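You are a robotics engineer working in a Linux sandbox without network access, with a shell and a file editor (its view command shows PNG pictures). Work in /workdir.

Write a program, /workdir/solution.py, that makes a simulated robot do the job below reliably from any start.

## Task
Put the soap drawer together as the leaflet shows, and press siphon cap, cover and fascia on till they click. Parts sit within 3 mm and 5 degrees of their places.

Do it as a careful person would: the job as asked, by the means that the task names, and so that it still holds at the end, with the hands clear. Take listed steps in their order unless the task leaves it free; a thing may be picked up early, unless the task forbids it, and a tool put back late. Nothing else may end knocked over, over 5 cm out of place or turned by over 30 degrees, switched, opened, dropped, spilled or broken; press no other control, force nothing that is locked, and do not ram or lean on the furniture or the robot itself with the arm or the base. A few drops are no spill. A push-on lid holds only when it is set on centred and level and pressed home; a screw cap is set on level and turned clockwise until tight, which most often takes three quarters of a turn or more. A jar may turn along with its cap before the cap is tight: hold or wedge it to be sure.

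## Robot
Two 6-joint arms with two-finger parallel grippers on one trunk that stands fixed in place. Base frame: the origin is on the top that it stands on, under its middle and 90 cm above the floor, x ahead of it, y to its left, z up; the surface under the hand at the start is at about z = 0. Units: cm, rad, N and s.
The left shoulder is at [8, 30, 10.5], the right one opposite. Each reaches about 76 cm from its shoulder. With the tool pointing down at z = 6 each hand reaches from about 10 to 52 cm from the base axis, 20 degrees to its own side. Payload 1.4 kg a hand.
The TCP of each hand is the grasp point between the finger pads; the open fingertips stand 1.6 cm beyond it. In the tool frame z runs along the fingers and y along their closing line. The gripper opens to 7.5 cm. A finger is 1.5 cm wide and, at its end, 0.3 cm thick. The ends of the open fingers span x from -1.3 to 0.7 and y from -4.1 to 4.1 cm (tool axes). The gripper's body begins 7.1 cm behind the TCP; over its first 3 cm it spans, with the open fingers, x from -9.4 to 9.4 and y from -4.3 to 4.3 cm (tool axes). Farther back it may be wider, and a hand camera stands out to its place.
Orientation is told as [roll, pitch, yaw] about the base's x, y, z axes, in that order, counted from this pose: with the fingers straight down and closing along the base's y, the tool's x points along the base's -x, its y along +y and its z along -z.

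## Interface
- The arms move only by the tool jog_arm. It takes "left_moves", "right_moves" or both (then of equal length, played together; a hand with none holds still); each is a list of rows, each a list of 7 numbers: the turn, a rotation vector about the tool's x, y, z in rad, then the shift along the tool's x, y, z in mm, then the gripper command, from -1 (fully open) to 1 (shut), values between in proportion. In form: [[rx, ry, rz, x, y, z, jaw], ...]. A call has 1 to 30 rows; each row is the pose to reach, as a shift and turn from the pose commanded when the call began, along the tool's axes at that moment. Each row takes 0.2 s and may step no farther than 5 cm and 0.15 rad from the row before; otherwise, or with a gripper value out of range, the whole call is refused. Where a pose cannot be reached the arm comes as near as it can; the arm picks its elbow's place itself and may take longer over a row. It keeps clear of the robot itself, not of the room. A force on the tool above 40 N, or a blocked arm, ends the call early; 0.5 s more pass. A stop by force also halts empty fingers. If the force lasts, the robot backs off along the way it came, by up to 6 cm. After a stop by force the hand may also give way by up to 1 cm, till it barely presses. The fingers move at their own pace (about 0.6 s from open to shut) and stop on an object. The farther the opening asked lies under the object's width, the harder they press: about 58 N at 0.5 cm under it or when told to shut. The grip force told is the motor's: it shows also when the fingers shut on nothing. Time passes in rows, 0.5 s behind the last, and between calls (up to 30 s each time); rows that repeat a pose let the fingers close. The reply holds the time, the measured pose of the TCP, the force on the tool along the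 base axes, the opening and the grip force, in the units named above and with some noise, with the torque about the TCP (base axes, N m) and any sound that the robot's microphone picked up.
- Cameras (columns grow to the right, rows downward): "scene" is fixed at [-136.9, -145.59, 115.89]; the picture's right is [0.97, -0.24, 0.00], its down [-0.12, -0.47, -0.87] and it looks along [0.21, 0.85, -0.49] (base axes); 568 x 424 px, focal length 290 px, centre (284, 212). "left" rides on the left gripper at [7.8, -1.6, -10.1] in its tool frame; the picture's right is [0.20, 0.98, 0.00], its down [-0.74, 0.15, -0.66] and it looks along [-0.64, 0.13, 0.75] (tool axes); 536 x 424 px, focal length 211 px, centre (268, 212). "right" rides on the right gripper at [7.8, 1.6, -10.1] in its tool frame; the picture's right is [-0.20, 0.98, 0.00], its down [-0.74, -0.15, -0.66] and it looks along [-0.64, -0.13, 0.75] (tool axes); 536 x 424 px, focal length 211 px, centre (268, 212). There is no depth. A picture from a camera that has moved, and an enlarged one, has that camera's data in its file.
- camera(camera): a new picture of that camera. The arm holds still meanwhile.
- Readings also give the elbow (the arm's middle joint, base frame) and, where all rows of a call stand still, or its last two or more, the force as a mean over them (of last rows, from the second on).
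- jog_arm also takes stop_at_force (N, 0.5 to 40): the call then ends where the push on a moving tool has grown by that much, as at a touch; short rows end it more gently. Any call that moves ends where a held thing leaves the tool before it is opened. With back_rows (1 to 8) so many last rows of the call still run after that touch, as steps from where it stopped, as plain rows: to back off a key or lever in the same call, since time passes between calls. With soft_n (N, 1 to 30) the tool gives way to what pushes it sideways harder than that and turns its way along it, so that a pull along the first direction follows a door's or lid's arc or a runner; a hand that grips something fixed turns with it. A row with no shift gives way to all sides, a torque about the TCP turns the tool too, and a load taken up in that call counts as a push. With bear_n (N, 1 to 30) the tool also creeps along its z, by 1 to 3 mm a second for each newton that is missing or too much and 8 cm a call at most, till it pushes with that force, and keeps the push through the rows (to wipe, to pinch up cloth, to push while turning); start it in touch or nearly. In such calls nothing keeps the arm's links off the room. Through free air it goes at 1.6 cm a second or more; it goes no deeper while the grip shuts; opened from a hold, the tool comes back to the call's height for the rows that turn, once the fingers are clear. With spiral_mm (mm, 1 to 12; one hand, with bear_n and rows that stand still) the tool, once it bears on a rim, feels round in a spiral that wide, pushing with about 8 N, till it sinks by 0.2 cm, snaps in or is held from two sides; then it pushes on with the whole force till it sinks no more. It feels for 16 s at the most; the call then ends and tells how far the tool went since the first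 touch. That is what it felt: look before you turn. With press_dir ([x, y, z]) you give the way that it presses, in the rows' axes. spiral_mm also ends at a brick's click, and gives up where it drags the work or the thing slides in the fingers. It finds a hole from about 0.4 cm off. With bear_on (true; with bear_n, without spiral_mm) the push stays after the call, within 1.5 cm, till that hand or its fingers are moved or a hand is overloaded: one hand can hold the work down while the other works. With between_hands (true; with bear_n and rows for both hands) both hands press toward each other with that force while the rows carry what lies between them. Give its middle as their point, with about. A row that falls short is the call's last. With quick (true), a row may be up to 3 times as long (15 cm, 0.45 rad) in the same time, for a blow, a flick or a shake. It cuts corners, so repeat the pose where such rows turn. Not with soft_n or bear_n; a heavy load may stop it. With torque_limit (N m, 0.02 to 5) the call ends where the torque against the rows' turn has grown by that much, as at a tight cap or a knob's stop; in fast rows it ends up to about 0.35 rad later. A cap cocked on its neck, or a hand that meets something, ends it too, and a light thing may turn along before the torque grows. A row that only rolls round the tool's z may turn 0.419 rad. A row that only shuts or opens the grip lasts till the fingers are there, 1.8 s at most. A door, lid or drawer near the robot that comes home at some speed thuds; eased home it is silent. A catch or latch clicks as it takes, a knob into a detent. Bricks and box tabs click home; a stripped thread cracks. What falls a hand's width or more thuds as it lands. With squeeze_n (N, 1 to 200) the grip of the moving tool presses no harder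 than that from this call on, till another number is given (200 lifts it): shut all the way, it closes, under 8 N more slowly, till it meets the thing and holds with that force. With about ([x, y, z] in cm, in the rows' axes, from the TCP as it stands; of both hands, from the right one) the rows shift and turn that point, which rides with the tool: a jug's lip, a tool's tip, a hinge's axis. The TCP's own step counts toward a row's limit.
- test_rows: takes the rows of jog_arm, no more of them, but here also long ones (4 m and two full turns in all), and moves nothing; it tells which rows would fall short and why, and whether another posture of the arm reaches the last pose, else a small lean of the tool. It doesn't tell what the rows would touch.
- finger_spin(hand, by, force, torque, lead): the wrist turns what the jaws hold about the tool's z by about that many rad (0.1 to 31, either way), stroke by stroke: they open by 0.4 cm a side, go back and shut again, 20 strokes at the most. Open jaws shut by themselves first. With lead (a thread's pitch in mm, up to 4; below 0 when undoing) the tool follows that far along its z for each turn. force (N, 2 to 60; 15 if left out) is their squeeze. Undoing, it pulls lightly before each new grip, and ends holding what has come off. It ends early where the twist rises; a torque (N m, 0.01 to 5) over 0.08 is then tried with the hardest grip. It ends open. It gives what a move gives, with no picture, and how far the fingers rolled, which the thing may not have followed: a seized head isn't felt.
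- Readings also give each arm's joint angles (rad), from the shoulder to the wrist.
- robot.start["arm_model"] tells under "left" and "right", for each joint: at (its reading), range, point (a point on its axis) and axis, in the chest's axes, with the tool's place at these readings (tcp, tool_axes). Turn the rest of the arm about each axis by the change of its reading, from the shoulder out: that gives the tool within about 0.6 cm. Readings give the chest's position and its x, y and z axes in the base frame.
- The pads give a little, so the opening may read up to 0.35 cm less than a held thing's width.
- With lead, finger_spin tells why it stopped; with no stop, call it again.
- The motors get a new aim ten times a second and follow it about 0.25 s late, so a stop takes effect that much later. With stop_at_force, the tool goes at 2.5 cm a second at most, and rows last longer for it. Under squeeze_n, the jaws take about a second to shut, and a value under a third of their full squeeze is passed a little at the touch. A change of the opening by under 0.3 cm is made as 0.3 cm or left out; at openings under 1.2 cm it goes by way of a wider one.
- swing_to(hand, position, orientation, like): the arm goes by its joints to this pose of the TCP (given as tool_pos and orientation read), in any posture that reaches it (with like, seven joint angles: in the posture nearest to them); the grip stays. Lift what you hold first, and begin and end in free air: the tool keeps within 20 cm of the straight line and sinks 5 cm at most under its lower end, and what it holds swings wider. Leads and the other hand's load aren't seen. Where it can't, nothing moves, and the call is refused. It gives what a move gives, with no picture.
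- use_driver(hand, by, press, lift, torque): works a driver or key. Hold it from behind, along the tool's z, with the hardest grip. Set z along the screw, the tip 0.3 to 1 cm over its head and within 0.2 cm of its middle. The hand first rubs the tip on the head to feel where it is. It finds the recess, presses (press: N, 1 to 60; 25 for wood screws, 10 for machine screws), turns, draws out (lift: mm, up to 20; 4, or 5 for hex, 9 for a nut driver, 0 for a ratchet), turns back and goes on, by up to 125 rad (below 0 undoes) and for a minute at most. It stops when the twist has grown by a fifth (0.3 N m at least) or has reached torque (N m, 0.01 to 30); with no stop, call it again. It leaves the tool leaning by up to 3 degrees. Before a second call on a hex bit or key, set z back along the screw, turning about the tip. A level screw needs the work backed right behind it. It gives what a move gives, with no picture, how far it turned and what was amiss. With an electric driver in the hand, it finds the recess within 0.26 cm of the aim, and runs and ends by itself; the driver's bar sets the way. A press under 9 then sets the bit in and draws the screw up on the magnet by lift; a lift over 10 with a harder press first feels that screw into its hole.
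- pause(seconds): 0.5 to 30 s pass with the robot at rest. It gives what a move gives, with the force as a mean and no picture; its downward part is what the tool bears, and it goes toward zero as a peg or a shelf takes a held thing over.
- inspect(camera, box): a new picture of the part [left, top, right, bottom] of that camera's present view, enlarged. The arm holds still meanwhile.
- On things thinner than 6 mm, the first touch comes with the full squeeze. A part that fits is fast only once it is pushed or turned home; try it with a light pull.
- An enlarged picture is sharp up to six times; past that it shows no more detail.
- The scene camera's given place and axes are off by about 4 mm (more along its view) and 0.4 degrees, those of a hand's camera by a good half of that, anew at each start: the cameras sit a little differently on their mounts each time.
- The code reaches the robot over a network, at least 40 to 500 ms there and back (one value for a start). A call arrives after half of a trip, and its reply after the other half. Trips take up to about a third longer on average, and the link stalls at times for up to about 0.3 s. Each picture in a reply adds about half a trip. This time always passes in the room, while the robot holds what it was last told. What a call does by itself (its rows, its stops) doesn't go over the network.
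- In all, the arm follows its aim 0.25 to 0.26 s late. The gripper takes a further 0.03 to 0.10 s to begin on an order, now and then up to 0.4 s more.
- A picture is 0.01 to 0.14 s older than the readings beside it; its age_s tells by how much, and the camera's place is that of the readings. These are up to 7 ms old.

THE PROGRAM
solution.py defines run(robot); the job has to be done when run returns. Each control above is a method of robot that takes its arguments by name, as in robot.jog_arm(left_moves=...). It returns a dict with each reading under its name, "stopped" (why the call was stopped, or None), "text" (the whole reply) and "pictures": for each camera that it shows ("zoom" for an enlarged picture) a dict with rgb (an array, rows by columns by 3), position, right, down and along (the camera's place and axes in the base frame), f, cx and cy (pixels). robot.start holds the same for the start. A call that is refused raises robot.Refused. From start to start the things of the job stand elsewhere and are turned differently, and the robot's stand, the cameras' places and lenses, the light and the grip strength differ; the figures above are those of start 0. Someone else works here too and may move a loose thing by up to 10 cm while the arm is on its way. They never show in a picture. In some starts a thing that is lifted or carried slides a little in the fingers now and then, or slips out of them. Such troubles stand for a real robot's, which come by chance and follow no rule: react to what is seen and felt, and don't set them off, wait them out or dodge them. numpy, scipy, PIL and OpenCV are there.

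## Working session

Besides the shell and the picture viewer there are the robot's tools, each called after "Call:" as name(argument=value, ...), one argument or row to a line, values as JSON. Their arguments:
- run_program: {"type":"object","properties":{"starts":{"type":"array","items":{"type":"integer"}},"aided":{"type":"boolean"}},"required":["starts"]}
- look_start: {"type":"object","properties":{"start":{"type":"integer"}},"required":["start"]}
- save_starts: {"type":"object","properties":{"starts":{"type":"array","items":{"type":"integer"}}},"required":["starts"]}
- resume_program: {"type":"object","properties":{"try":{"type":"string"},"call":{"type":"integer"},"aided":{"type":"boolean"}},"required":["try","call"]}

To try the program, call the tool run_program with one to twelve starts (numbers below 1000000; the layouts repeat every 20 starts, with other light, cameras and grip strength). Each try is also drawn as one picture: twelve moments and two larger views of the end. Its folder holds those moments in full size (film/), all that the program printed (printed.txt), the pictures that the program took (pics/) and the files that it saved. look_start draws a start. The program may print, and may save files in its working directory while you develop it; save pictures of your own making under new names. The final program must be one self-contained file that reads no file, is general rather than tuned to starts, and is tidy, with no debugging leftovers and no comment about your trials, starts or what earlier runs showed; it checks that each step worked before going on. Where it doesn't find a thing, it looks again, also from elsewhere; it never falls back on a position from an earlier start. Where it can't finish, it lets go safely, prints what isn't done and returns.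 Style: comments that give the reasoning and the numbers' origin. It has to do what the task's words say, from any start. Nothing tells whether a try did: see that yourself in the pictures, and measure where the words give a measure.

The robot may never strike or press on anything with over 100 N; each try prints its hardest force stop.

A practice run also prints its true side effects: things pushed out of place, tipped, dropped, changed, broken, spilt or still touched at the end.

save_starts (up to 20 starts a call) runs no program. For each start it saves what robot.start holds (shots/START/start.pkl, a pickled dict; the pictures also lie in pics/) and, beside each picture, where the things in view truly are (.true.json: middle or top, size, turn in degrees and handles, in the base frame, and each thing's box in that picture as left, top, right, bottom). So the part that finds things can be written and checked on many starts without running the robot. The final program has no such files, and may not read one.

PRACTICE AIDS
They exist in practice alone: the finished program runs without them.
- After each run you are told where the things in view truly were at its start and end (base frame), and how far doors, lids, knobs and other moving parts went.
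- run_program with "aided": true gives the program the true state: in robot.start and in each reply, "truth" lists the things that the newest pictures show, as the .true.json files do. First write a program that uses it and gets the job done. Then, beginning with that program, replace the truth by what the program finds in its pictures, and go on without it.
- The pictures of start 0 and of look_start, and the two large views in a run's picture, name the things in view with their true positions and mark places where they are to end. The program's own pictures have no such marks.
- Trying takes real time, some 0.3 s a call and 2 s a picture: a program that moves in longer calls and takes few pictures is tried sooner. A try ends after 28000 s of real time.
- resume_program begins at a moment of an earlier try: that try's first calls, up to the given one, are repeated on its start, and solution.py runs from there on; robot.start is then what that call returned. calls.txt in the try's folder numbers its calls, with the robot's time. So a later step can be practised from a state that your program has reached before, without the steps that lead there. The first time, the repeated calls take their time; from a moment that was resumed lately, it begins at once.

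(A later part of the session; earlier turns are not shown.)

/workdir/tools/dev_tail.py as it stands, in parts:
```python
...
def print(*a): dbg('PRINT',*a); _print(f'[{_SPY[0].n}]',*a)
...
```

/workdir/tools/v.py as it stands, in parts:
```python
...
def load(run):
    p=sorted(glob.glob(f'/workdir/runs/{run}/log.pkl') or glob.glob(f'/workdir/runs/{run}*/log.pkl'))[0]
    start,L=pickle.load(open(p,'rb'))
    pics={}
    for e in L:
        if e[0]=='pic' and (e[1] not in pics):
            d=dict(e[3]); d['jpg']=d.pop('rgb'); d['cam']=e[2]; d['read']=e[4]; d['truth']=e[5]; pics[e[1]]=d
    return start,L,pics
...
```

```bash
cd /workdir && sed -n '1,400p' runs/019_start34/dbg.txt | sed -E 's/ +/ /g' | awk -F'[][]' '$2>=25 && $2<=76' | cut -c1-170 | head -80
```

```text
[26] fit tub [26] f=526 slack 0.7 share 0.89 n 507 moved mm [ 2.61 -0.45 0.32] deg [ 0.17 0.08 -0.33]
[28] fit tub [28] f=464 slack 0.7 share 0.95 n 567 moved mm [-0.86 0.49 -0.98] deg [-0.02 0.06 0.03]
[30] fit tub [30] f=574 slack 0.7 share 0.73 n 534 moved mm [-1.91 0.87 0.69] deg [ 0.26 -0.19 0.34]
[32] fit tub [32] f=658 slack 0.7 share 0.98 n 462 moved mm [ 2.43 -2.3 -1.74] deg [-0.13 -0.08 -0.21]
[32] CAL right [-0. 0.64 -0.02 -0.78 1.79 0.37] [30.88 22.21 0.9 0. 0. 0.01]
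[35] fit siphon cap [35] f=211 slack 1.0 share 0.65 n 5 moved mm [-4.84 -5.25 -0.06] deg [ 0. -0. 0.02]
[36] fit siphon cap [36] f=1243 slack 0.5 share 0.92 n 36 moved mm [0.17 0.11 0.05] deg [-0.13 -0.04 -1.82]
[36] fit softener cover [35] f=211 slack 1.0 share 0.16 n 4 moved mm [ 3.56 -3.94 -0.02] deg [-0. -0. -0.62]
[36] fit softener cover [35] f=211 slack 1.0 share 0.18 n 5 moved mm [ 7.28 -2.95 0.01] deg [-0. 0.01 -1.91]
[36] fit softener cover [35] f=211 slack 1.0 share 0.13 n 5 moved mm [ 7.21 -3.89 0.01] deg [-0. 0.02 -4.25]
[36] fit liquid gate [35] f=211 slack 1.0 share 0.69 n 28 moved mm [ -4.22 -11.86 -0.12] deg [-0.04 -0.2 7.82]
[36] fit liquid gate [35] f=211 slack 1.0 share 0.35 n 26 moved mm [-4.74 -5.45 -0.15] deg [-0. 0. -5.21]
[36] fit liquid gate [35] f=211 slack 1.0 share 0.01 n 5 moved mm [-2.56 -7.33 -0.01] deg [ 0.02 0. -3.99]
[36] fit liquid gate [35] f=211 slack 1.0 share 0.00 n 0 moved mm [-0.15 -2.7 -0.01] deg [-0. 0. -0.89]
[37] fit liquid gate [37] f=1226 slack 0.5 share 0.76 n 188 moved mm [ 0.15 0.35 -0.31] deg [-0.12 0.04 -0.21]
[37] fit bleach insert [35] f=211 slack 1.0 share 0.91 n 28 moved mm [-2.27 -1.55 0.42] deg [-0.08 0.03 -2.08]
[37] fit bleach insert [35] f=211 slack 1.0 share 0.87 n 28 moved mm [-1.92 -1.45 0.28] deg [-0.06 0.03 5.99]
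[37] fit bleach insert [35] f=211 slack 1.0 share 0.91 n 30 moved mm [-2.2 -1.27 0.38] deg [-0.03 0.14 -8.17]
[37] fit bleach insert [35] f=211 slack 1.0 share 0.91 n 29 moved mm [-1.8 -1.74 0.43] deg [-0.08 0.04 15.16]
[38] fit bleach insert [38] f=1109 slack 0.5 share 0.85 n 147 moved mm [-1.82 3.57 2.66] deg [-0.21 -0.28 -2.11]
[38] fit drawer fascia [35] f=211 slack 1.0 share 0.83 n 45 moved mm [-2.76 0.15 0.14] deg [-0.1 -0.15 -1.33]
[38] fit drawer fascia [35] f=211 slack 1.0 share 0.83 n 45 moved mm [-1.27 0.08 0.16] deg [ -0.09 -0.15 -10.3 ]
[38] fit drawer fascia [35] f=211 slack 1.0 share 0.83 n 45 moved mm [-4.19 1.59 0.16] deg [-0.12 -0.08 7.62]
[38] fit drawer fascia [35] f=211 slack 1.0 share 0.10 n 33 moved mm [ -4.45 -15.95 -0.06] deg [ 0.09 0.27 -18.67]
[39] fit drawer fascia [39] f=877 slack 0.5 share 0.55 n 168 moved mm [ 0.4 -0.53 -0.27] deg [-0.71 0.97 -0.57]
[42] fit softener cover [42] f=211 slack 1.0 share 0.95 n 83 moved mm [ 1.94 -1.72 -0.86] deg [-0.07 0.55 0.04]
[42] fit softener cover [42] f=211 slack 1.0 share 0.97 n 84 moved mm [-1.24 0.7 -0.84] deg [-0.08 0.56 9.02]
[42] fit softener cover [42] f=211 slack 1.0 share 0.95 n 83 moved mm [ 3.03 -3.91 -0.87] deg [-0.07 0.55 -8.96]
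[42] fit softener cover [42] f=211 slack 1.0 share 0.97 n 84 moved mm [-5.07 3.01 -0.82] deg [-0.07 0.56 18.01]
[43] fit softener cover [43] f=951 slack 0.5 share 0.88 n 360 moved mm [-0.4 0.2 -1.21] deg [-0.27 -0.09 0.04]
[46] fit siphon cap [46] f=211 slack 1.0 share 0.83 n 15 moved mm [-1.74 -1.88 -0.13] deg [ 0.03 -0.07 0.62]
[47] fit siphon cap [47] f=1243 slack 0.5 share 0.97 n 95 moved mm [-0.62 -0.37 0.18] deg [ 0.28 -0.16 1.76]
[47] PLAN siphon cap left [-0.57 0. 4.44 0. 2.64 0. ] None from [36.86 33.01 0.9 0. 0. -1. ]
[50] fit siphon cap [50] f=1001 slack 0.7 share 0.97 n 129 moved mm [-1.36 4.16 -1.2 ] deg [ 0.84 -0.64 13.19]
[52] fit siphon cap [52] f=952 slack 0.7 share 0.96 n 51 moved mm [-0.58 -0.82 -1.33] deg [ 0.25 -0.13 1.58]
[54] fit siphon cap [54] f=922 slack 0.7 share 0.00 n 0 moved mm [-0. -0. 0.] deg [0. 0. 0.]
[54] fit siphon cap [54] f=922 slack 2.0 share 0.00 n 0 moved mm [-0. -0. 0.] deg [0. 0. 0.]
[55] fit siphon cap [55] f=211 slack 1.0 share 0.00 n 0 moved mm [0. 0. 0.] deg [0. 0. 0.]
[55] PRINT Mishap: the siphon cap is not where it was.
[58] fit siphon cap [58] f=211 slack 1.0 share 0.66 n 5 moved mm [-4.78 -5.26 -0.06] deg [ 0. -0. 0.]
[59] fit siphon cap [59] f=1243 slack 0.5 share 0.93 n 36 moved mm [-0.08 -0.16 0.13] deg [-0.07 -0.01 -1.91]
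[65] fit siphon cap [65] f=211 slack 1.0 share 0.66 n 13 moved mm [-2.16 -2.83 -0.09] deg [-0.04 -0.06 0.84]
[66] fit siphon cap [66] f=1243 slack 0.5 share 0.97 n 95 moved mm [-0.09 0.15 -0.11] deg [ 0.28 -0.36 0.4 ]
[66] PLAN siphon cap left [-0.57 0. 4.44 0. 2.64 0. ] None from [36.9 32.97 0.9 0. 0. -1. ]
[69] fit siphon cap [69] f=992 slack 0.7 share 0.97 n 129 moved mm [-2.05 4.06 -1.23] deg [ 0.76 -0.87 22.42]
[71] fit siphon cap [71] f=973 slack 0.7 share 0.96 n 61 moved mm [-0.62 -0.78 -1.29] deg [ 0.49 -0.11 -3.99]
[73] fit siphon cap [73] f=912 slack 0.7 share 0.00 n 0 moved mm [ 0. -0. 0.] deg [0. 0. 0.]
[73] fit siphon cap [73] f=912 slack 2.0 share 0.00 n 0 moved mm [ 0. -0. 0.] deg [0. 0. 0.]
[74] fit siphon cap [74] f=211 slack 1.0 share 0.00 n 0 moved mm [-0. -0. -0.] deg [0. 0. 0.]
[74] PRINT Mishap: the siphon cap is not where it was.
```

```bash
cd /workdir && grep -vE "^\[[0-9]+\] +fit" runs/019_start37/dbg.txt | sed -E 's/ +/ /g' | awk -F'[][]' '$2>=255 && $2<=362' | cut -c1-230 | head -60
```

```text
[255] OFF bleach insert mm [-1.79 -0.91 62.26] deg [-0.99 0.35 0.16] F [2.4, 6.8, 3.2] true [24.7, 5.5, 11.7] y-7 t2 [30.3, 9.9, 4.1] y-7 t0
[258] OFF bleach insert mm [-0.6 -0.82 60.25] deg [ 0.06 -0.02 -0.11] F [3.1, 7.0, 2.9] true [24.8, 5.4, 11.5] y-7 t1 [30.3, 9.9, 4.1] y-7 t0
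[261] OFF bleach insert mm [ 0.21 1.14 56.36] deg [ 0.34 -0.09 -0.17] F [1.9, 2.3, 1.2] true [24.9, 5.6, 11.1] y-7 t1 [30.3, 9.9, 4.1] y-7 t0
[264] OFF bleach insert mm [ 0.71 -0.89 52.83] deg [ 0.25 0.08 -0.21] F [0.4, 1.7, 0.3] true [24.9, 5.4, 10.8] y-7 t1 [30.3, 9.9, 4.1] y-7 t0
[267] OFF bleach insert mm [ 1.23 0.39 56.64] deg [ 0.55 -0.11 -0.21] F [-0.3, -0.9, -1.7] true [25.0, 5.5, 11.2] y-7 t0 [30.3, 9.9, 4.1] y-7 t0
[270] OFF bleach insert mm [ 0.76 -0.87 54.43] deg [ 0.4 0.02 -0.28] F [1.3, 1.8, 0.3] true [24.9, 5.4, 10.9] y-7 t1 [30.3, 9.9, 4.1] y-7 t0
[273] OFF bleach insert mm [ 0.63 -0.67 54.64] deg [ 0.46 0.02 -0.39] F [-0.1, -3.3, -1.8] true [24.9, 5.4, 11.0] y-8 t1 [30.3, 9.9, 4.1] y-7 t0
[278] OFF bleach insert mm [-0.55 -1. 45.8 ] deg [-0.16 0.27 -0.51] F [0.3, 0.5, 0.1] true [24.8, 5.4, 10.1] y-8 t1 [30.3, 9.9, 4.1] y-7 t0
[279] ! jog_arm {'stop_at_force': 8} stopped in row 6 (right hand): the force on the tool changed by as much as was asked; the commanded pose now lies on the row's line, as far along as the tool got
[281] OFF bleach insert mm [ 0.04 0.93 33.39] deg [ 0.04 0.28 -0.53] F [0.3, 0.9, -0.7] true [24.9, 5.6, 8.8] y-8 t1 [30.3, 9.9, 4.1] y-7 t0
[284] OFF bleach insert mm [-0.48 0.14 16.48] deg [-0.4 0.56 -0.05] F [0.0, 1.5, 0.1] true [24.9, 5.5, 7.1] y-8 t1 [30.3, 9.9, 4.1] y-7 t0
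[287] OFF bleach insert mm [-0.54 -0.33 0.55] deg [-0.5 0.72 0.25] F [0.4, 1.1, 0.9] true [24.9, 5.5, 5.5] y-8 t1 [30.3, 9.9, 4.1] y-7 t0
[288] ! jog_arm {'stop_at_force': 8} stopped in row 5 (right hand): the force on the tool changed by as much as was asked; the commanded pose now lies on the row's line, as far along as the tool got
[290] OFF bleach insert mm [-0.6 -1.02 1.01] deg [ 0.11 0.24 -0.12] F [-0.2, -0.9, -0.5] true [24.8, 5.4, 5.6] y-8 t0 [30.3, 9.9, 4.1] y-7 t0
[290] LOWERED bleach insert 0.1
[295] SEAT bleach insert True [-0.02 -0.03 0. 0. 0. -0. ] [24.8, 5.4, 5.5] y-8 t0 [30.3, 9.9, 4.1] y-7 t0
[295] PLAN drawer fascia left [ 0. -0.11 5.64 -2.14 -2.14 -0.16] None from [33.31 47.51 0.9 0. 0. -0.01]
[308] GRIP drawer fascia 2.16 held vs plan [-0.01 -0.12 0.11 0. 0. -0. ] [34.2, 47.6, 6.3] y0 t1
[312] OFF drawer fascia mm [-9.23 -0.13 84. ] deg [-2.41 -4.28 1.61] F [-0.1, -1.3, -0.3] true [19.2, 11.5, 14.6] y-5 t5 [30.3, 9.9, 4.1] y-7 t0
[315] OFF drawer fascia mm [-0.5 -1.63 66.62] deg [ 0.48 -0.15 -0.07] F [-0.2, 0.3, -0.9] true [20.3, 11.0, 12.8] y-7 t1 [30.3, 9.9, 4.1] y-7 t0
[318] OFF drawer fascia mm [-0.25 -0.38 59.96] deg [0.28 0.35 0.45] F [1.0, -1.8, -1.3] true [20.4, 11.1, 12.2] y-7 t1 [30.3, 9.9, 4.1] y-7 t0
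[321] OFF drawer fascia mm [-0.38 0.46 54.6 ] deg [0.48 0.37 0.42] F [0.3, -0.3, -0.2] true [20.4, 11.2, 11.6] y-7 t1 [30.3, 9.9, 4.1] y-7 t0
[326] OFF drawer fascia mm [ 0.61 -0.06 48.71] deg [-0.06 0.07 0.4 ] F [-1.3, 1.3, 0.0] true [20.5, 11.2, 11.0] y-7 t0 [30.3, 9.9, 4.1] y-7 t0
[329] OFF drawer fascia mm [ 0.62 -0.05 47.36] deg [-0.68 -0.39 0.44] F [0.4, -0.4, 6.5] true [20.4, 11.2, 10.9] y-7 t1 [30.3, 9.9, 4.1] y-7 t0
[333] SLID drawer fascia [ 0.01 0.02 -0. -0.06 -0.01 0.01] true [20.4, 11.6, 10.0] y-7 t7 est [19.81 11.9 9.77]
[334] OFF drawer fascia mm [ 0.78 1.55 38.82] deg [-4.59 -2.06 1.28] F [-0.3, 2.4, 12.9] true [20.4, 11.6, 10.0] y-7 t7 [30.3, 9.9, 4.0] y-7 t0
[335] ! jog_arm {'stop_at_force': 8} stopped in row 4 (left hand): the force on the tool changed by as much as was asked; the commanded pose now lies on the row's line, as far along as the tool got
[337] OFF drawer fascia mm [ 0.67 4.65 26.05] deg [-0.67 -0.87 0.74] F [1.8, -4.4, -0.5] true [20.4, 11.8, 8.8] y-7 t7 [30.3, 10.0, 4.1] y-8 t0
[338] ! jog_arm {'stop_at_force': 8} stopped in row 4 (left hand): the force on the tool changed by as much as was asked; the commanded pose now lies on the row's line, as far along as the tool got
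[340] OFF drawer fascia mm [ 0.73 4.54 26.05] deg [-0.79 -0.89 0.83] F [0.7, -1.0, 0.7] true [20.4, 11.7, 8.8] y-7 t7 [30.3, 10.0, 4.1] y-8 t0
[340] LOWERED drawer fascia 2.61
[343] SLID drawer fascia [ 0.11 0.04 -0.31 -0.05 0.01 0.01] true [19.6, 11.2, 15.1] y-9 t14 est [19.55 11.7 14.79]
[352] PRINT Mishap: the tub is not to be seen.
[356] ! jog_arm {'stop_at_force': 5} stopped in row 3 (left hand): the force on the tool changed by as much as was asked; the commanded pose now lies on the row's line, as far along as the tool got
[362] PRINT Mishap: no grasp takes the drawer fascia to its place.
[362] PRINT Mishap: no grasp takes the drawer fascia to its place.
[362] PRINT Mishap: no grasp takes the drawer fascia to its place.
[362] PRINT Mishap: no grasp takes the drawer fascia to its place.
[362] PRINT Mishap: no grasp takes the drawer fascia to its place.
[362] PRINT Mishap: no grasp takes the drawer fascia to its place.
[362] PRINT Mishap: no grasp takes the drawer fascia to its place.
[362] PRINT Mishap: no grasp takes the drawer fascia to its place.
[362] PRINT Mishap: no grasp takes the drawer fascia to its place.
[362] PRINT Mishap: no grasp takes the drawer fascia to its place.
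[362] PRINT Stopped: the drawer fascia can't be fitted.
```

```bash
cd /workdir && grep -hE "LOWERED" runs/01[5-9]_*/dbg.txt | awk '{k=$4; v[k]=v[k]" "$5} END{for(k in v) print k, v[k]}' | python3 -c "
import sys
for l in sys.stdin:
    k,*v=l.split(); v=sorted(map(float,v)); print(k,len(v),v[:3],v[len(v)//2],v[-14:])
"; for r in 019_start36 019_start38; do echo == $r; grep -E "SLID|LOWERED|PRINT" runs/$r/dbg.txt | sed -E 's/ +/ /g; s/LOWERED [a-z]+ /L /' | cut -c1-130 | tr '\n' ';'; echo; done
```

```text
insert 55 [-0.18, -0.13, -0.12] 0.13 [4.15, 4.5, 4.82, 5.15, 5.3, 5.3, 5.31, 5.32, 5.32, 5.4, 5.48, 5.51, 5.53, 5.72]
cap 43 [0.14, 0.14, 0.15] 0.29 [0.3, 0.3, 0.31, 0.31, 0.31, 0.31, 0.32, 0.32, 0.33, 0.34, 0.35, 0.36, 0.4, 0.44]
fascia 54 [-0.2, -0.17, 0.08] 1.52 [3.17, 3.19, 3.21, 3.3, 3.3, 3.33, 3.39, 3.42, 3.45, 3.45, 3.67, 5.06, 5.19, 7.8]
gate 41 [-0.01, 0.04, 0.05] 0.13 [0.27, 0.28, 0.29, 0.3, 0.3, 0.31, 0.32, 0.34, 0.42, 0.42, 0.44, 0.48, 0.51, 4.73]
cover 40 [0.09, 0.1, 0.11] 0.17 [0.18, 0.19, 0.21, 0.21, 0.21, 0.21, 0.22, 0.22, 0.23, 0.25, 0.25, 0.3, 0.51, 0.52]
== 019_start36
[88] L cap 0.29;[155] L cover 0.15;[220] L gate 0.09;[299] L insert 0.07;[340] L fascia 3.67;[375] L fascia 1.83;[390] PRINT The drawer is together; cap, cover and fascia have clicked.;
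== 019_start38
[83] L cap 0.31;[151] L cover 0.09;[178] SLID liquid gate [ 0.03 -0.04 0.14 0.03 0. -0. ] true [30.6, 36.0, 6.3] y0 t0 est [30.39 35.41 6.37];[204] L gate 0.42;[260] L insert -0.04;[303] SLID drawer fascia [ 0.22 -0.04 -0.55 0.03 -0.03 -0. ] true [23.0, 10.0, 12.4] y-1 t0 est [23.15 10.18 12.02];[332] L fascia 3.17;[364] L fascia 3.19;[393] L fascia 3.21;[431] L fascia 1.02;[446] PRINT The drawer is together; cap, cover and fascia have clicked.;
```

```bash
cd /workdir && grep -E "LOWERED.*fascia [2-9]|LOWERED.*(insert|gate) [2-9]" runs/01[6-9]_*/dbg.txt | sed -E 's/ +/ /g; s#runs/##; s#/dbg.txt##' | tr '\n' ';'; echo; for r in 019_start36 019_start38; do echo == $r; grep -E "OFF drawer|LOWERED drawer|GRIP drawer" runs/$r/dbg.txt | sed -E 's/ +/ /g; s/OFF drawer fascia//' | cut -c1-170 | head -34; done
```

```text
016_start10:[281] LOWERED bleach insert 4.1;016_start10:[381] LOWERED drawer fascia 3.39;016_start10:[434] LOWERED drawer fascia 3.42;016_start10:[475] LOWERED drawer fascia 3.3;016_start12:[284] LOWERED bleach insert 5.31;016_start12:[305] LOWERED bleach insert 5.53;016_start12:[326] LOWERED bleach insert 5.3;016_start12:[359] LOWERED bleach insert 5.32;016_start12:[380] LOWERED bleach insert 5.72;016_start12:[407] LOWERED bleach insert 5.4;016_start3:[367] LOWERED drawer fascia 3.45;016_start3:[408] LOWERED drawer fascia 3.33;016_start3:[437] LOWERED drawer fascia 3.45;016_start9:[280] LOWERED bleach insert 5.3;016_start9:[310] LOWERED bleach insert 5.15;016_start9:[337] LOWERED bleach insert 5.48;016_start9:[370] LOWERED bleach insert 5.51;016_start9:[397] LOWERED bleach insert 5.32;016_start9:[484] LOWERED drawer fascia 5.19;016_start9:[521] LOWERED drawer fascia 5.06;016_start9:[538] LOWERED drawer fascia 7.8;017_start18:[221] LOWERED liquid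 gate 4.73;017_start5:[427] LOWERED drawer fascia 3.3;018_start22:[266] LOWERED bleach insert 4.15;018_start23:[299] LOWERED bleach insert 4.82;019_start33:[262] LOWERED bleach insert 3.03;019_start36:[340] LOWERED drawer fascia 3.67;019_start37:[248] LOWERED bleach insert 4.5;019_start37:[340] LOWERED drawer fascia 2.61;019_start38:[332] LOWERED drawer fascia 3.17;019_start38:[364] LOWERED drawer fascia 3.19;019_start38:[393] LOWERED drawer fascia 3.21;
== 019_start36
[316] GRIP drawer fascia 2.16 held vs plan [-0.07 0.1 0.35 0.02 0.01 -0. ] [35.9, 43.2, 6.5] y-1 t1
[320]  mm [-0.58 0.05 88.1 ] deg [ 0.34 -1.07 -0.37] F [0.5, 0.0, -1.6] true [23.0, 12.1, 14.8] y-2 t1 [33.0, 11.8, 4.1] y-1 t0
[323]  mm [-1.85 -0.47 63.62] deg [ 0.23 -0.12 -0.09] F [-0.3, 0.2, -0.7] true [22.9, 12.0, 12.4] y-1 t1 [33.0, 11.8, 4.1] y-1 t0
[326]  mm [ 0.72 0.15 61.22] deg [ 0.01 0.18 -0.27] F [-0.2, -0.2, -0.2] true [23.1, 12.1, 12.1] y-1 t1 [33.0, 11.8, 4.1] y-1 t0
[329]  mm [ 0.5 0.46 54.71] deg [ 0.05 0.22 -0.27] F [-0.2, 0.5, 1.4] true [23.1, 12.1, 11.5] y-1 t1 [33.0, 11.8, 4.1] y-1 t0
[334]  mm [ 0.52 0.34 53.83] deg [-1.23 -0.9 -0.11] F [0.5, -0.8, 10.7] true [23.0, 12.2, 11.4] y-1 t1 [33.0, 11.8, 4.1] y-1 t0
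[337]  mm [-3.12 4.35 36.25] deg [ 0.14 0.66 -0.12] F [0.4, -0.4, 0.8] true [22.8, 12.5, 9.6] y-1 t1 [33.0, 11.8, 4.1] y-1 t0
[340]  mm [-3.04 5.56 36.68] deg [1.05 0.07 0.27] F [1.3, -1.2, 1.3] true [22.8, 12.5, 9.6] y-1 t1 [33.0, 11.8, 4.1] y-1 t0
[340] LOWERED drawer fascia 3.67
[344]  mm [-1.04 -0.34 88.08] deg [ 0.06 -0.46 -0.19] F [0.5, -0.2, -0.4] true [23.0, 12.0, 14.8] y-1 t0 [33.0, 11.8, 4.1] y-1 t0
[347]  mm [-1.17 -2.29 63.72] deg [-0.34 0.07 -0.32] F [0.8, -0.7, -0.5] true [23.0, 11.9, 12.4] y-2 t1 [33.0, 11.8, 4.1] y-1 t0
[350]  mm [-0.59 -0.48 60.46] deg [-0.12 0.17 -0.26] F [-0.3, -0.9, -0.8] true [23.0, 12.0, 12.0] y-2 t1 [33.0, 11.8, 4.1] y-1 t0
[353]  mm [-0.35 -0.29 54.66] deg [-0.26 0.65 -0.47] F [-1.4, -0.1, 0.2] true [23.1, 12.1, 11.5] y-2 t1 [33.0, 11.8, 4.1] y-1 t0
[358]  mm [ 0.47 0.77 47.7 ] deg [-0.28 0.76 -0.4 ] F [1.0, -0.4, 1.7] true [23.1, 12.2, 10.8] y-1 t1 [33.0, 11.8, 4.1] y-1 t0
[361]  mm [ 0.41 0.78 40.09] deg [-0.32 0.72 -0.39] F [0.5, -0.7, 0.5] true [23.1, 12.2, 10.0] y-1 t1 [33.0, 11.8, 4.1] y-1 t0
[364]  mm [ 0.15 0.7 40.11] deg [-0.28 0.75 -0.36] F [0.6, 0.0, -0.8] true [23.1, 12.2, 10.0] y-1 t1 [33.0, 11.8, 4.1] y-1 t0
[369]  mm [-0.22 -0.59 30.98] deg [-0.57 0.6 -0.36] F [0.3, -0.4, -1.0] true [23.0, 12.1, 9.1] y-1 t1 [33.0, 11.8, 4.1] y-1 t0
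[372]  mm [-0.08 -0.23 17.76] deg [-0.52 0.04 0.02] F [-1.9, 0.9, 1.8] true [23.0, 12.1, 7.7] y-1 t0 [33.0, 11.8, 4.1] y-1 t0
[375]  mm [-0.71 -0.21 18.28] deg [-0.54 -0.06 -0.03] F [0.3, -0.8, -0.7] true [23.0, 12.1, 7.8] y-1 t0 [33.0, 11.8, 4.1] y-1 t0
[375] LOWERED drawer fascia 1.83
== 019_start38
[278] GRIP drawer fascia 2.14 held vs plan [-0.16 0.01 0.15 0. 0.02 -0. ] [36.5, 47.6, 6.4] y0 t1
[297] GRIP drawer fascia 2.14 held vs plan [ 0.03 0.15 -0.02 0.03 -0.01 -0. ] [34.2, 42.5, 6.4] y0 t0
[301]  mm [-4.48 -0.48 90.09] deg [-0.22 -0.07 1.12] F [0.9, 0.1, 0.5] true [22.7, 10.2, 14.8] y0 t0 [33.1, 10.2, 4.1] y-1 t0
[304]  mm [ 3.54 -2.17 58.68] deg [ 0.73 -2.39 -0.01] F [0.0, -0.4, -0.7] true [23.0, 10.0, 12.4] y-1 t0 [33.1, 10.2, 4.1] y-1 t0
[307]  mm [ 2.36 -1.18 57.81] deg [-0.01 -0.23 0.01] F [-0.7, 0.8, -1.4] true [23.0, 10.2, 12.3] y-1 t2 [33.1, 10.2, 4.1] y-1 t0
[310]  mm [-1.14 2.07 56.4 ] deg [ 0.34 0.55 -0.05] F [0.8, -0.9, 0.4] true [22.8, 10.5, 12.0] y-1 t3 [33.1, 10.2, 4.1] y-1 t0
[313]  mm [-0.24 1.08 56.19] deg [ 0.15 0.4 -0.01] F [0.0, -0.1, -1.1] true [22.9, 10.4, 12.0] y-1 t3 [33.1, 10.2, 4.1] y-1 t0
[316]  mm [ 0.26 0.12 56.09] deg [-0.05 0.38 0. ] F [-0.1, 0.3, 0.0] true [22.9, 10.3, 12.0] y-1 t2 [33.1, 10.2, 4.1] y-1 t0
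[321]  mm [ 0.09 -0.03 46.67] deg [0.13 0.35 0.04] F [1.4, -1.2, 1.1] true [22.9, 10.3, 11.0] y-1 t3 [33.1, 10.2, 4.1] y-1 t0
[324]  mm [-0.46 -0.01 40.02] deg [0.18 0.38 0.1 ] F [-1.0, 0.8, -0.3] true [22.8, 10.3, 10.4] y-1 t3 [33.1, 10.2, 4.1] y-1 t0
[329]  mm [ 2.54 -1.51 32.44] deg [0.06 0.01 0.02] F [-1.4, -0.3, 0.0] true [22.9, 10.2, 9.7] y-1 t2 [33.1, 10.2, 4.1] y-1 t0
[332]  mm [ 2.44 -1.36 31.7 ] deg [-0.11 -0.2 -0. ] F [-1.3, 0.9, 0.5] true [22.9, 10.2, 9.6] y-1 t2 [33.1, 10.2, 4.1] y-1 t0
[332] LOWERED drawer fascia 3.17
[336]  mm [-0.56 -3.33 85.23] deg [-2.1 -1.88 0.29] F [0.0, 0.2, -1.0] true [22.7, 10.1, 15.1] y-1 t2 [33.1, 10.2, 4.1] y-1 t0
[339]  mm [-2.32 1.24 68.41] deg [ 0.61 0.71 -0.19] F [0.9, 0.1, -0.5] true [22.7, 10.3, 13.2] y-1 t3 [33.1, 10.2, 4.1] y-1 t0
[342]  mm [-0.2 0.12 57.63] deg [ 0.51 0.49 -0.04] F [0.4, -0.9, 0.9] true [22.9, 10.3, 12.1] y-1 t3 [33.1, 10.2, 4.1] y-1 t0
[345]  mm [-0.55 1.19 54.8 ] deg [0.55 0.47 0.03] F [0.9, -0.8, -0.3] true [22.8, 10.4, 11.9] y-1 t3 [33.1, 10.2, 4.1] y-1 t0
[348]  mm [-0.12 0.79 55.31] deg [0.46 0.46 0.02] F [-1.3, 0.2, -1.7] true [22.9, 10.3, 11.9] y-1 t3 [33.1, 10.2, 4.1] y-1 t0
[353]  mm [-0.39 1.13 46.91] deg [0.5 0.47 0. ] F [0.5, -0.7, 0.1] true [22.9, 10.4, 11.0] y-1 t3 [33.1, 10.2, 4.1] y-1 t0
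[356]  mm [ 0.27 0.3 41.21] deg [0.42 0.26 0.03] F [0.2, -1.0, 0.3] true [22.9, 10.3, 10.5] y-1 t2 [33.1, 10.2, 4.1] y-1 t0
[361]  mm [ 0.28 0.14 31.79] deg [0.35 0.21 0.1 ] F [0.2, 0.2, -0.5] true [22.9, 10.3, 9.5] y-1 t2 [33.1, 10.2, 4.1] y-1 t0
[364]  mm [-0.48 1.17 31.94] deg [0.24 0.11 0.09] F [-0.5, 0.1, -0.1] true [22.8, 10.4, 9.6] y-1 t2 [33.1, 10.2, 4.1] y-1 t0
[364] LOWERED drawer fascia 3.19
[368]  mm [ 1.48 -0.97 85.7 ] deg [-1.12 -1.25 0.23] F [1.4, -1.0, -0.5] true [22.9, 10.3, 15.1] y-1 t2 [33.1, 10.2, 4.1] y-1 t0
[371]  mm [-2.14 0.69 68.31] deg [-0.23 -0.12 -0.21] F [0.8, 0.0, 0.1] true [22.6, 10.4, 13.2] y-1 t2 [33.1, 10.2, 4.1] y-1 t0
[374]  mm [-1.14 -0.96 60.91] deg [-0.33 -0.19 -0.04] F [1.6, 0.7, -0.3] true [22.7, 10.2, 12.5] y-1 t2 [33.1, 10.2, 4.1] y-1 t0
[377]  mm [-1.97 -0.02 53.81] deg [-0.08 0.05 -0.06] F [0.5, 0.0, -0.3] true [22.7, 10.3, 11.7] y-1 t2 [33.1, 10.2, 4.1] y-1 t0
[382]  mm [-1.92 -0.14 47.4 ] deg [ 0. 0.09 -0.1 ] F [0.2, -1.0, 0.6] true [22.7, 10.3, 11.1] y-1 t2 [33.1, 10.2, 4.1] y-1 t0
[385]  mm [-1.67 -0.3 40.14] deg [ 0.01 -0. -0.13] F [1.1, -0.4, 0.4] true [22.7, 10.3, 10.4] y-1 t2 [33.1, 10.2, 4.1] y-1 t0
[390]  mm [-1.14 0.25 32.07] deg [-0.01 -0.06 -0.12] F [0.0, -1.4, 1.3] true [22.7, 10.3, 9.6] y-1 t2 [33.1, 10.2, 4.1] y-1 t0
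[393]  mm [-1.32 0.68 32.15] deg [-0.05 -0.11 -0.14] F [2.3, -2.2, 1.8] true [22.7, 10.4, 9.6] y-1 t2 [33.1, 10.2, 4.1] y-1 t0
[393] LOWERED drawer fascia 3.21
[397]  mm [ 0.51 -1.85 86.88] deg [-1.76 -1.76 0.14] F [0.2, 0.1, -0.6] true [22.8, 10.2, 15.2] y-1 t2 [33.1, 10.2, 4.1] y-1 t0
[400]  mm [-1.5 1.35 65.87] deg [ 0.34 0.4 -0.14] F [-2.2, 2.5, -3.3] true [22.7, 10.4, 13.0] y-1 t3 [33.1, 10.2, 4.1] y-1 t0
```

```bash
cd /workdir && f(){ echo == $1; grep -vE "^\[[0-9]+\] +fit" runs/$1/dbg.txt | sed -E 's/ +/ /g; s/OFF bleach insert//; s/: the force on the tool changed.*//' | awk -F'[][]' -v a=$2 -v b=$3 '$2>=a && $2<=b' | cut -c1-170; }; f 018_start22 255 266; f 019_start33 245 268; f 019_start37 232 248; python3 - <<'EOF'
import pickle,numpy as np
for run,a,b in (('018_start22',256,265),('019_start33',255,261),('019_start37',240,247)):
    st,L=pickle.load(open(f'/workdir/runs/{run}/log.pkl','rb'))
    for e in L:
        if e[0]=='call' and a<=e[1]<=b:
            k=[x for x in e[3] if 'moves' in x][0]; s=k.split('_')[0]
            print(run,e[1],s,len(e[3][k]),np.round(e[3][k][-1],2),e[4][s+'_tool_pos'],e[4][s+'_contact_force'],e[4]['stopped'] and 'STOP',e[4][s+'_joint angles'])
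EOF
```

```text
== 018_start22
[255]  mm [ 0.58 0.22 54.7 ] deg [ 0.22 0.37 -0.03] F [1.0, 0.0, -0.1] true [29.6, 10.9, 11.0] y0 t1 [34.3, 16.0, 4.1] y0 t0
[260]  mm [-0.06 0.91 47.05] deg [ 0.34 0.41 -0. ] F [0.6, -0.8, 0.1] true [29.6, 11.0, 10.2] y0 t1 [34.3, 16.0, 4.1] y0 t0
[261] ! jog_arm {'stop_at_force': 8} stopped in row 7 (left hand)
[263]  mm [ 0.57 0.28 40.92] deg [-0.17 -0.16 0.07] F [-0.2, 1.2, -0.4] true [29.6, 11.0, 9.6] y0 t0 [34.3, 16.0, 4.1] y0 t0
[264] ! jog_arm {'stop_at_force': 8} stopped in row 4 (left hand)
[266]  mm [ 0.59 0.19 41.52] deg [-0.48 -0.4 0.12] F [0.6, 0.7, -1.4] true [29.6, 11.0, 9.7] y0 t0 [34.3, 16.0, 4.1] y0 t0
[266] LOWERED bleach insert 4.15
== 019_start33
[245]  mm [-0.07 -0.45 56.37] deg [-0.4 -0.02 -0.13] F [0.7, -0.9, -1.0] true [23.7, 7.0, 11.2] y-1 t1 [28.6, 12.1, 4.1] y-1 t0
[250]  mm [ 0.11 -0.63 46.69] deg [-1.13 -0.22 -0.23] F [1.1, 2.4, 0.5] true [23.7, 7.1, 10.2] y-1 t1 [28.6, 12.1, 4.1] y-1 t0
[251] ! jog_arm {'stop_at_force': 8} stopped in row 3 (right hand)
[253]  mm [ 0.08 -0.18 43.62] deg [-0.98 -0.22 -0.21] F [-0.1, 0.6, -0.6] true [23.7, 7.1, 9.9] y-1 t1 [28.6, 12.1, 4.1] y-1 t0
[254] ! jog_arm {'stop_at_force': 8} stopped in row 4 (right hand)
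[256]  mm [-0.07 -0.18 36.83] deg [-0.95 -0.27 -0.17] F [0.5, 1.6, 0.6] true [23.7, 7.1, 9.2] y-1 t1 [28.6, 12.1, 4.1] y-1 t0
[257] ! jog_arm {'stop_at_force': 8} stopped in row 3 (right hand)
[259]  mm [-0.12 -0.42 31.36] deg [-1.34 -0.15 -0.11] F [0.9, 2.3, 0.9] true [23.7, 7.1, 8.7] y-1 t1 [28.6, 12.1, 4.1] y-1 t0
[260] ! jog_arm {'stop_at_force': 8} stopped in row 3 (right hand)
[262]  mm [-0.02 0. 30.28] deg [-0.83 -0.26 0.04] F [-0.4, -0.8, -0.3] true [23.7, 7.1, 8.5] y-1 t1 [28.6, 12.1, 4.1] y-1 t0
[262] LOWERED bleach insert 3.03
[267] SEAT bleach insert True [-0.15 -0.01 0. 0. 0. 0. ] [23.6, 7.1, 5.5] y-1 t0 [28.6, 12.1, 4.1] y-1 t0
[267] PLAN drawer fascia left [-0. 0.05 5.6 2.22 2.22 0. ] None from [31.22 42.9 0.9 0. 0. -0.03]
== 019_start37
[234]  mm [-0.48 -1.13 56.02] deg [-0.97 -0.07 -0.11] F [0.0, -1.2, -0.4] true [24.8, 5.4, 11.1] y-7 t2 [30.3, 9.9, 4.1] y-7 t0
[237]  mm [ 0.39 1.31 57.93] deg [-0.56 -0.33 -0.1 ] F [-0.7, -1.8, -0.1] true [24.9, 5.6, 11.3] y-7 t1 [30.3, 9.9, 4.1] y-7 t0
[240]  mm [-0.04 0.16 52.32] deg [-0.85 -0.14 -0.09] F [0.5, 1.4, 1.0] true [24.9, 5.5, 10.7] y-7 t2 [30.3, 9.9, 4.1] y-7 t0
[245]  mm [-0.27 -0.31 46.96] deg [-1.28 0.08 -0.14] F [-3.0, -4.9, -2.7] true [24.9, 5.5, 10.2] y-7 t2 [30.3, 9.9, 4.1] y-7 t0
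[246] ! jog_arm {'stop_at_force': 8} stopped in row 2 (right hand)
[248]  mm [-0.18 -0.02 45.01] deg [-1.31 0.11 -0.2 ] F [0.8, 2.4, 1.1] true [24.9, 5.6, 10.0] y-7 t2 [30.3, 9.9, 4.1] y-7 t0
[248] LOWERED bleach insert 4.5
018_start22 256 left 2 [-0.    0.    0.   -0.02 -0.5   2.72  1.  ] [30.33, 12.08, 14.37] [1.4, -1.8, 0.8] None [0.705, 0.204, 0.0, 1.515, 1.401, 1.496, -0.867]
018_start22 257 left 2 [-0.    0.    0.   -0.16 -0.2   1.57  1.  ] [30.32, 12.08, 14.25] [2.4, -1.0, 1.1] None [0.705, 0.204, 0.0, 1.52, 1.396, 1.496, -0.867]
018_start22 258 left 2 [-0.    0.    0.   -0.08 -0.08  2.87  1.  ] [30.28, 12.14, 13.96] [0.6, -0.8, 0.1] None [0.705, 0.201, 0.0, 1.536, 1.384, 1.496, -0.867]
018_start22 261 left 8 [-0.    0.   -0.    0.31  0.46 18.05  1.  ] [30.24, 12.07, 13.34] [-0.2, 1.2, -0.4] STOP [0.707, 0.187, 0.0, 1.576, 1.344, 1.497, -0.866]
018_start22 264 left 8 [-0.    0.    0.    1.1  -0.34 17.97  1.  ] [30.27, 12.17, 13.41] [0.6, 0.7, -1.4] STOP [0.703, 0.18, 0.0, 1.581, 1.339, 1.497, -0.864]
019_start33 257 right 8 [ 0.    0.   -0.    2.79  0.8  17.8   1.  ] [22.96, 7.99, 12.69] [0.9, 2.3, 0.9] STOP [1.183, 0.581, 0.0, 1.049, 1.33, 1.557, -0.363]
019_start33 260 right 8 [ 0.   -0.   -0.    2.48  0.72 17.84  1.  ] [22.92, 7.99, 12.56] [-0.4, -0.8, -0.3] STOP [1.183, 0.571, 0.0, 1.072, 1.312, 1.559, -0.361]
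019_start37 241 right 2 [-0.   -0.    0.    0.21 -0.02  0.27  1.  ] [24.23, 7.12, 14.71] [0.7, 2.0, 1.3] None [1.145, 0.578, 0.0, 0.974, 1.396, 1.566, -0.318]
019_start37 242 right 2 [-0.   -0.    0.    0.59  0.19  2.43  1.  ] [24.24, 7.09, 14.41] [0.2, 2.6, 0.2] None [1.145, 0.574, 0.0, 0.993, 1.382, 1.566, -0.318]
019_start37 243 right 2 [-0.   -0.    0.    0.04  0.28  2.04  1.  ] [24.31, 7.07, 14.17] [-3.0, -4.9, -2.7] None [1.143, 0.572, 0.0, 1.005, 1.372, 1.564, -0.319]
019_start37 246 right 8 [-0.   -0.    0.    2.75  0.63 17.8   1.  ] [24.27, 7.11, 14.0] [0.8, 2.4, 1.1] STOP [1.143, 0.571, 0.0, 1.014, 1.365, 1.564, -0.318]
```

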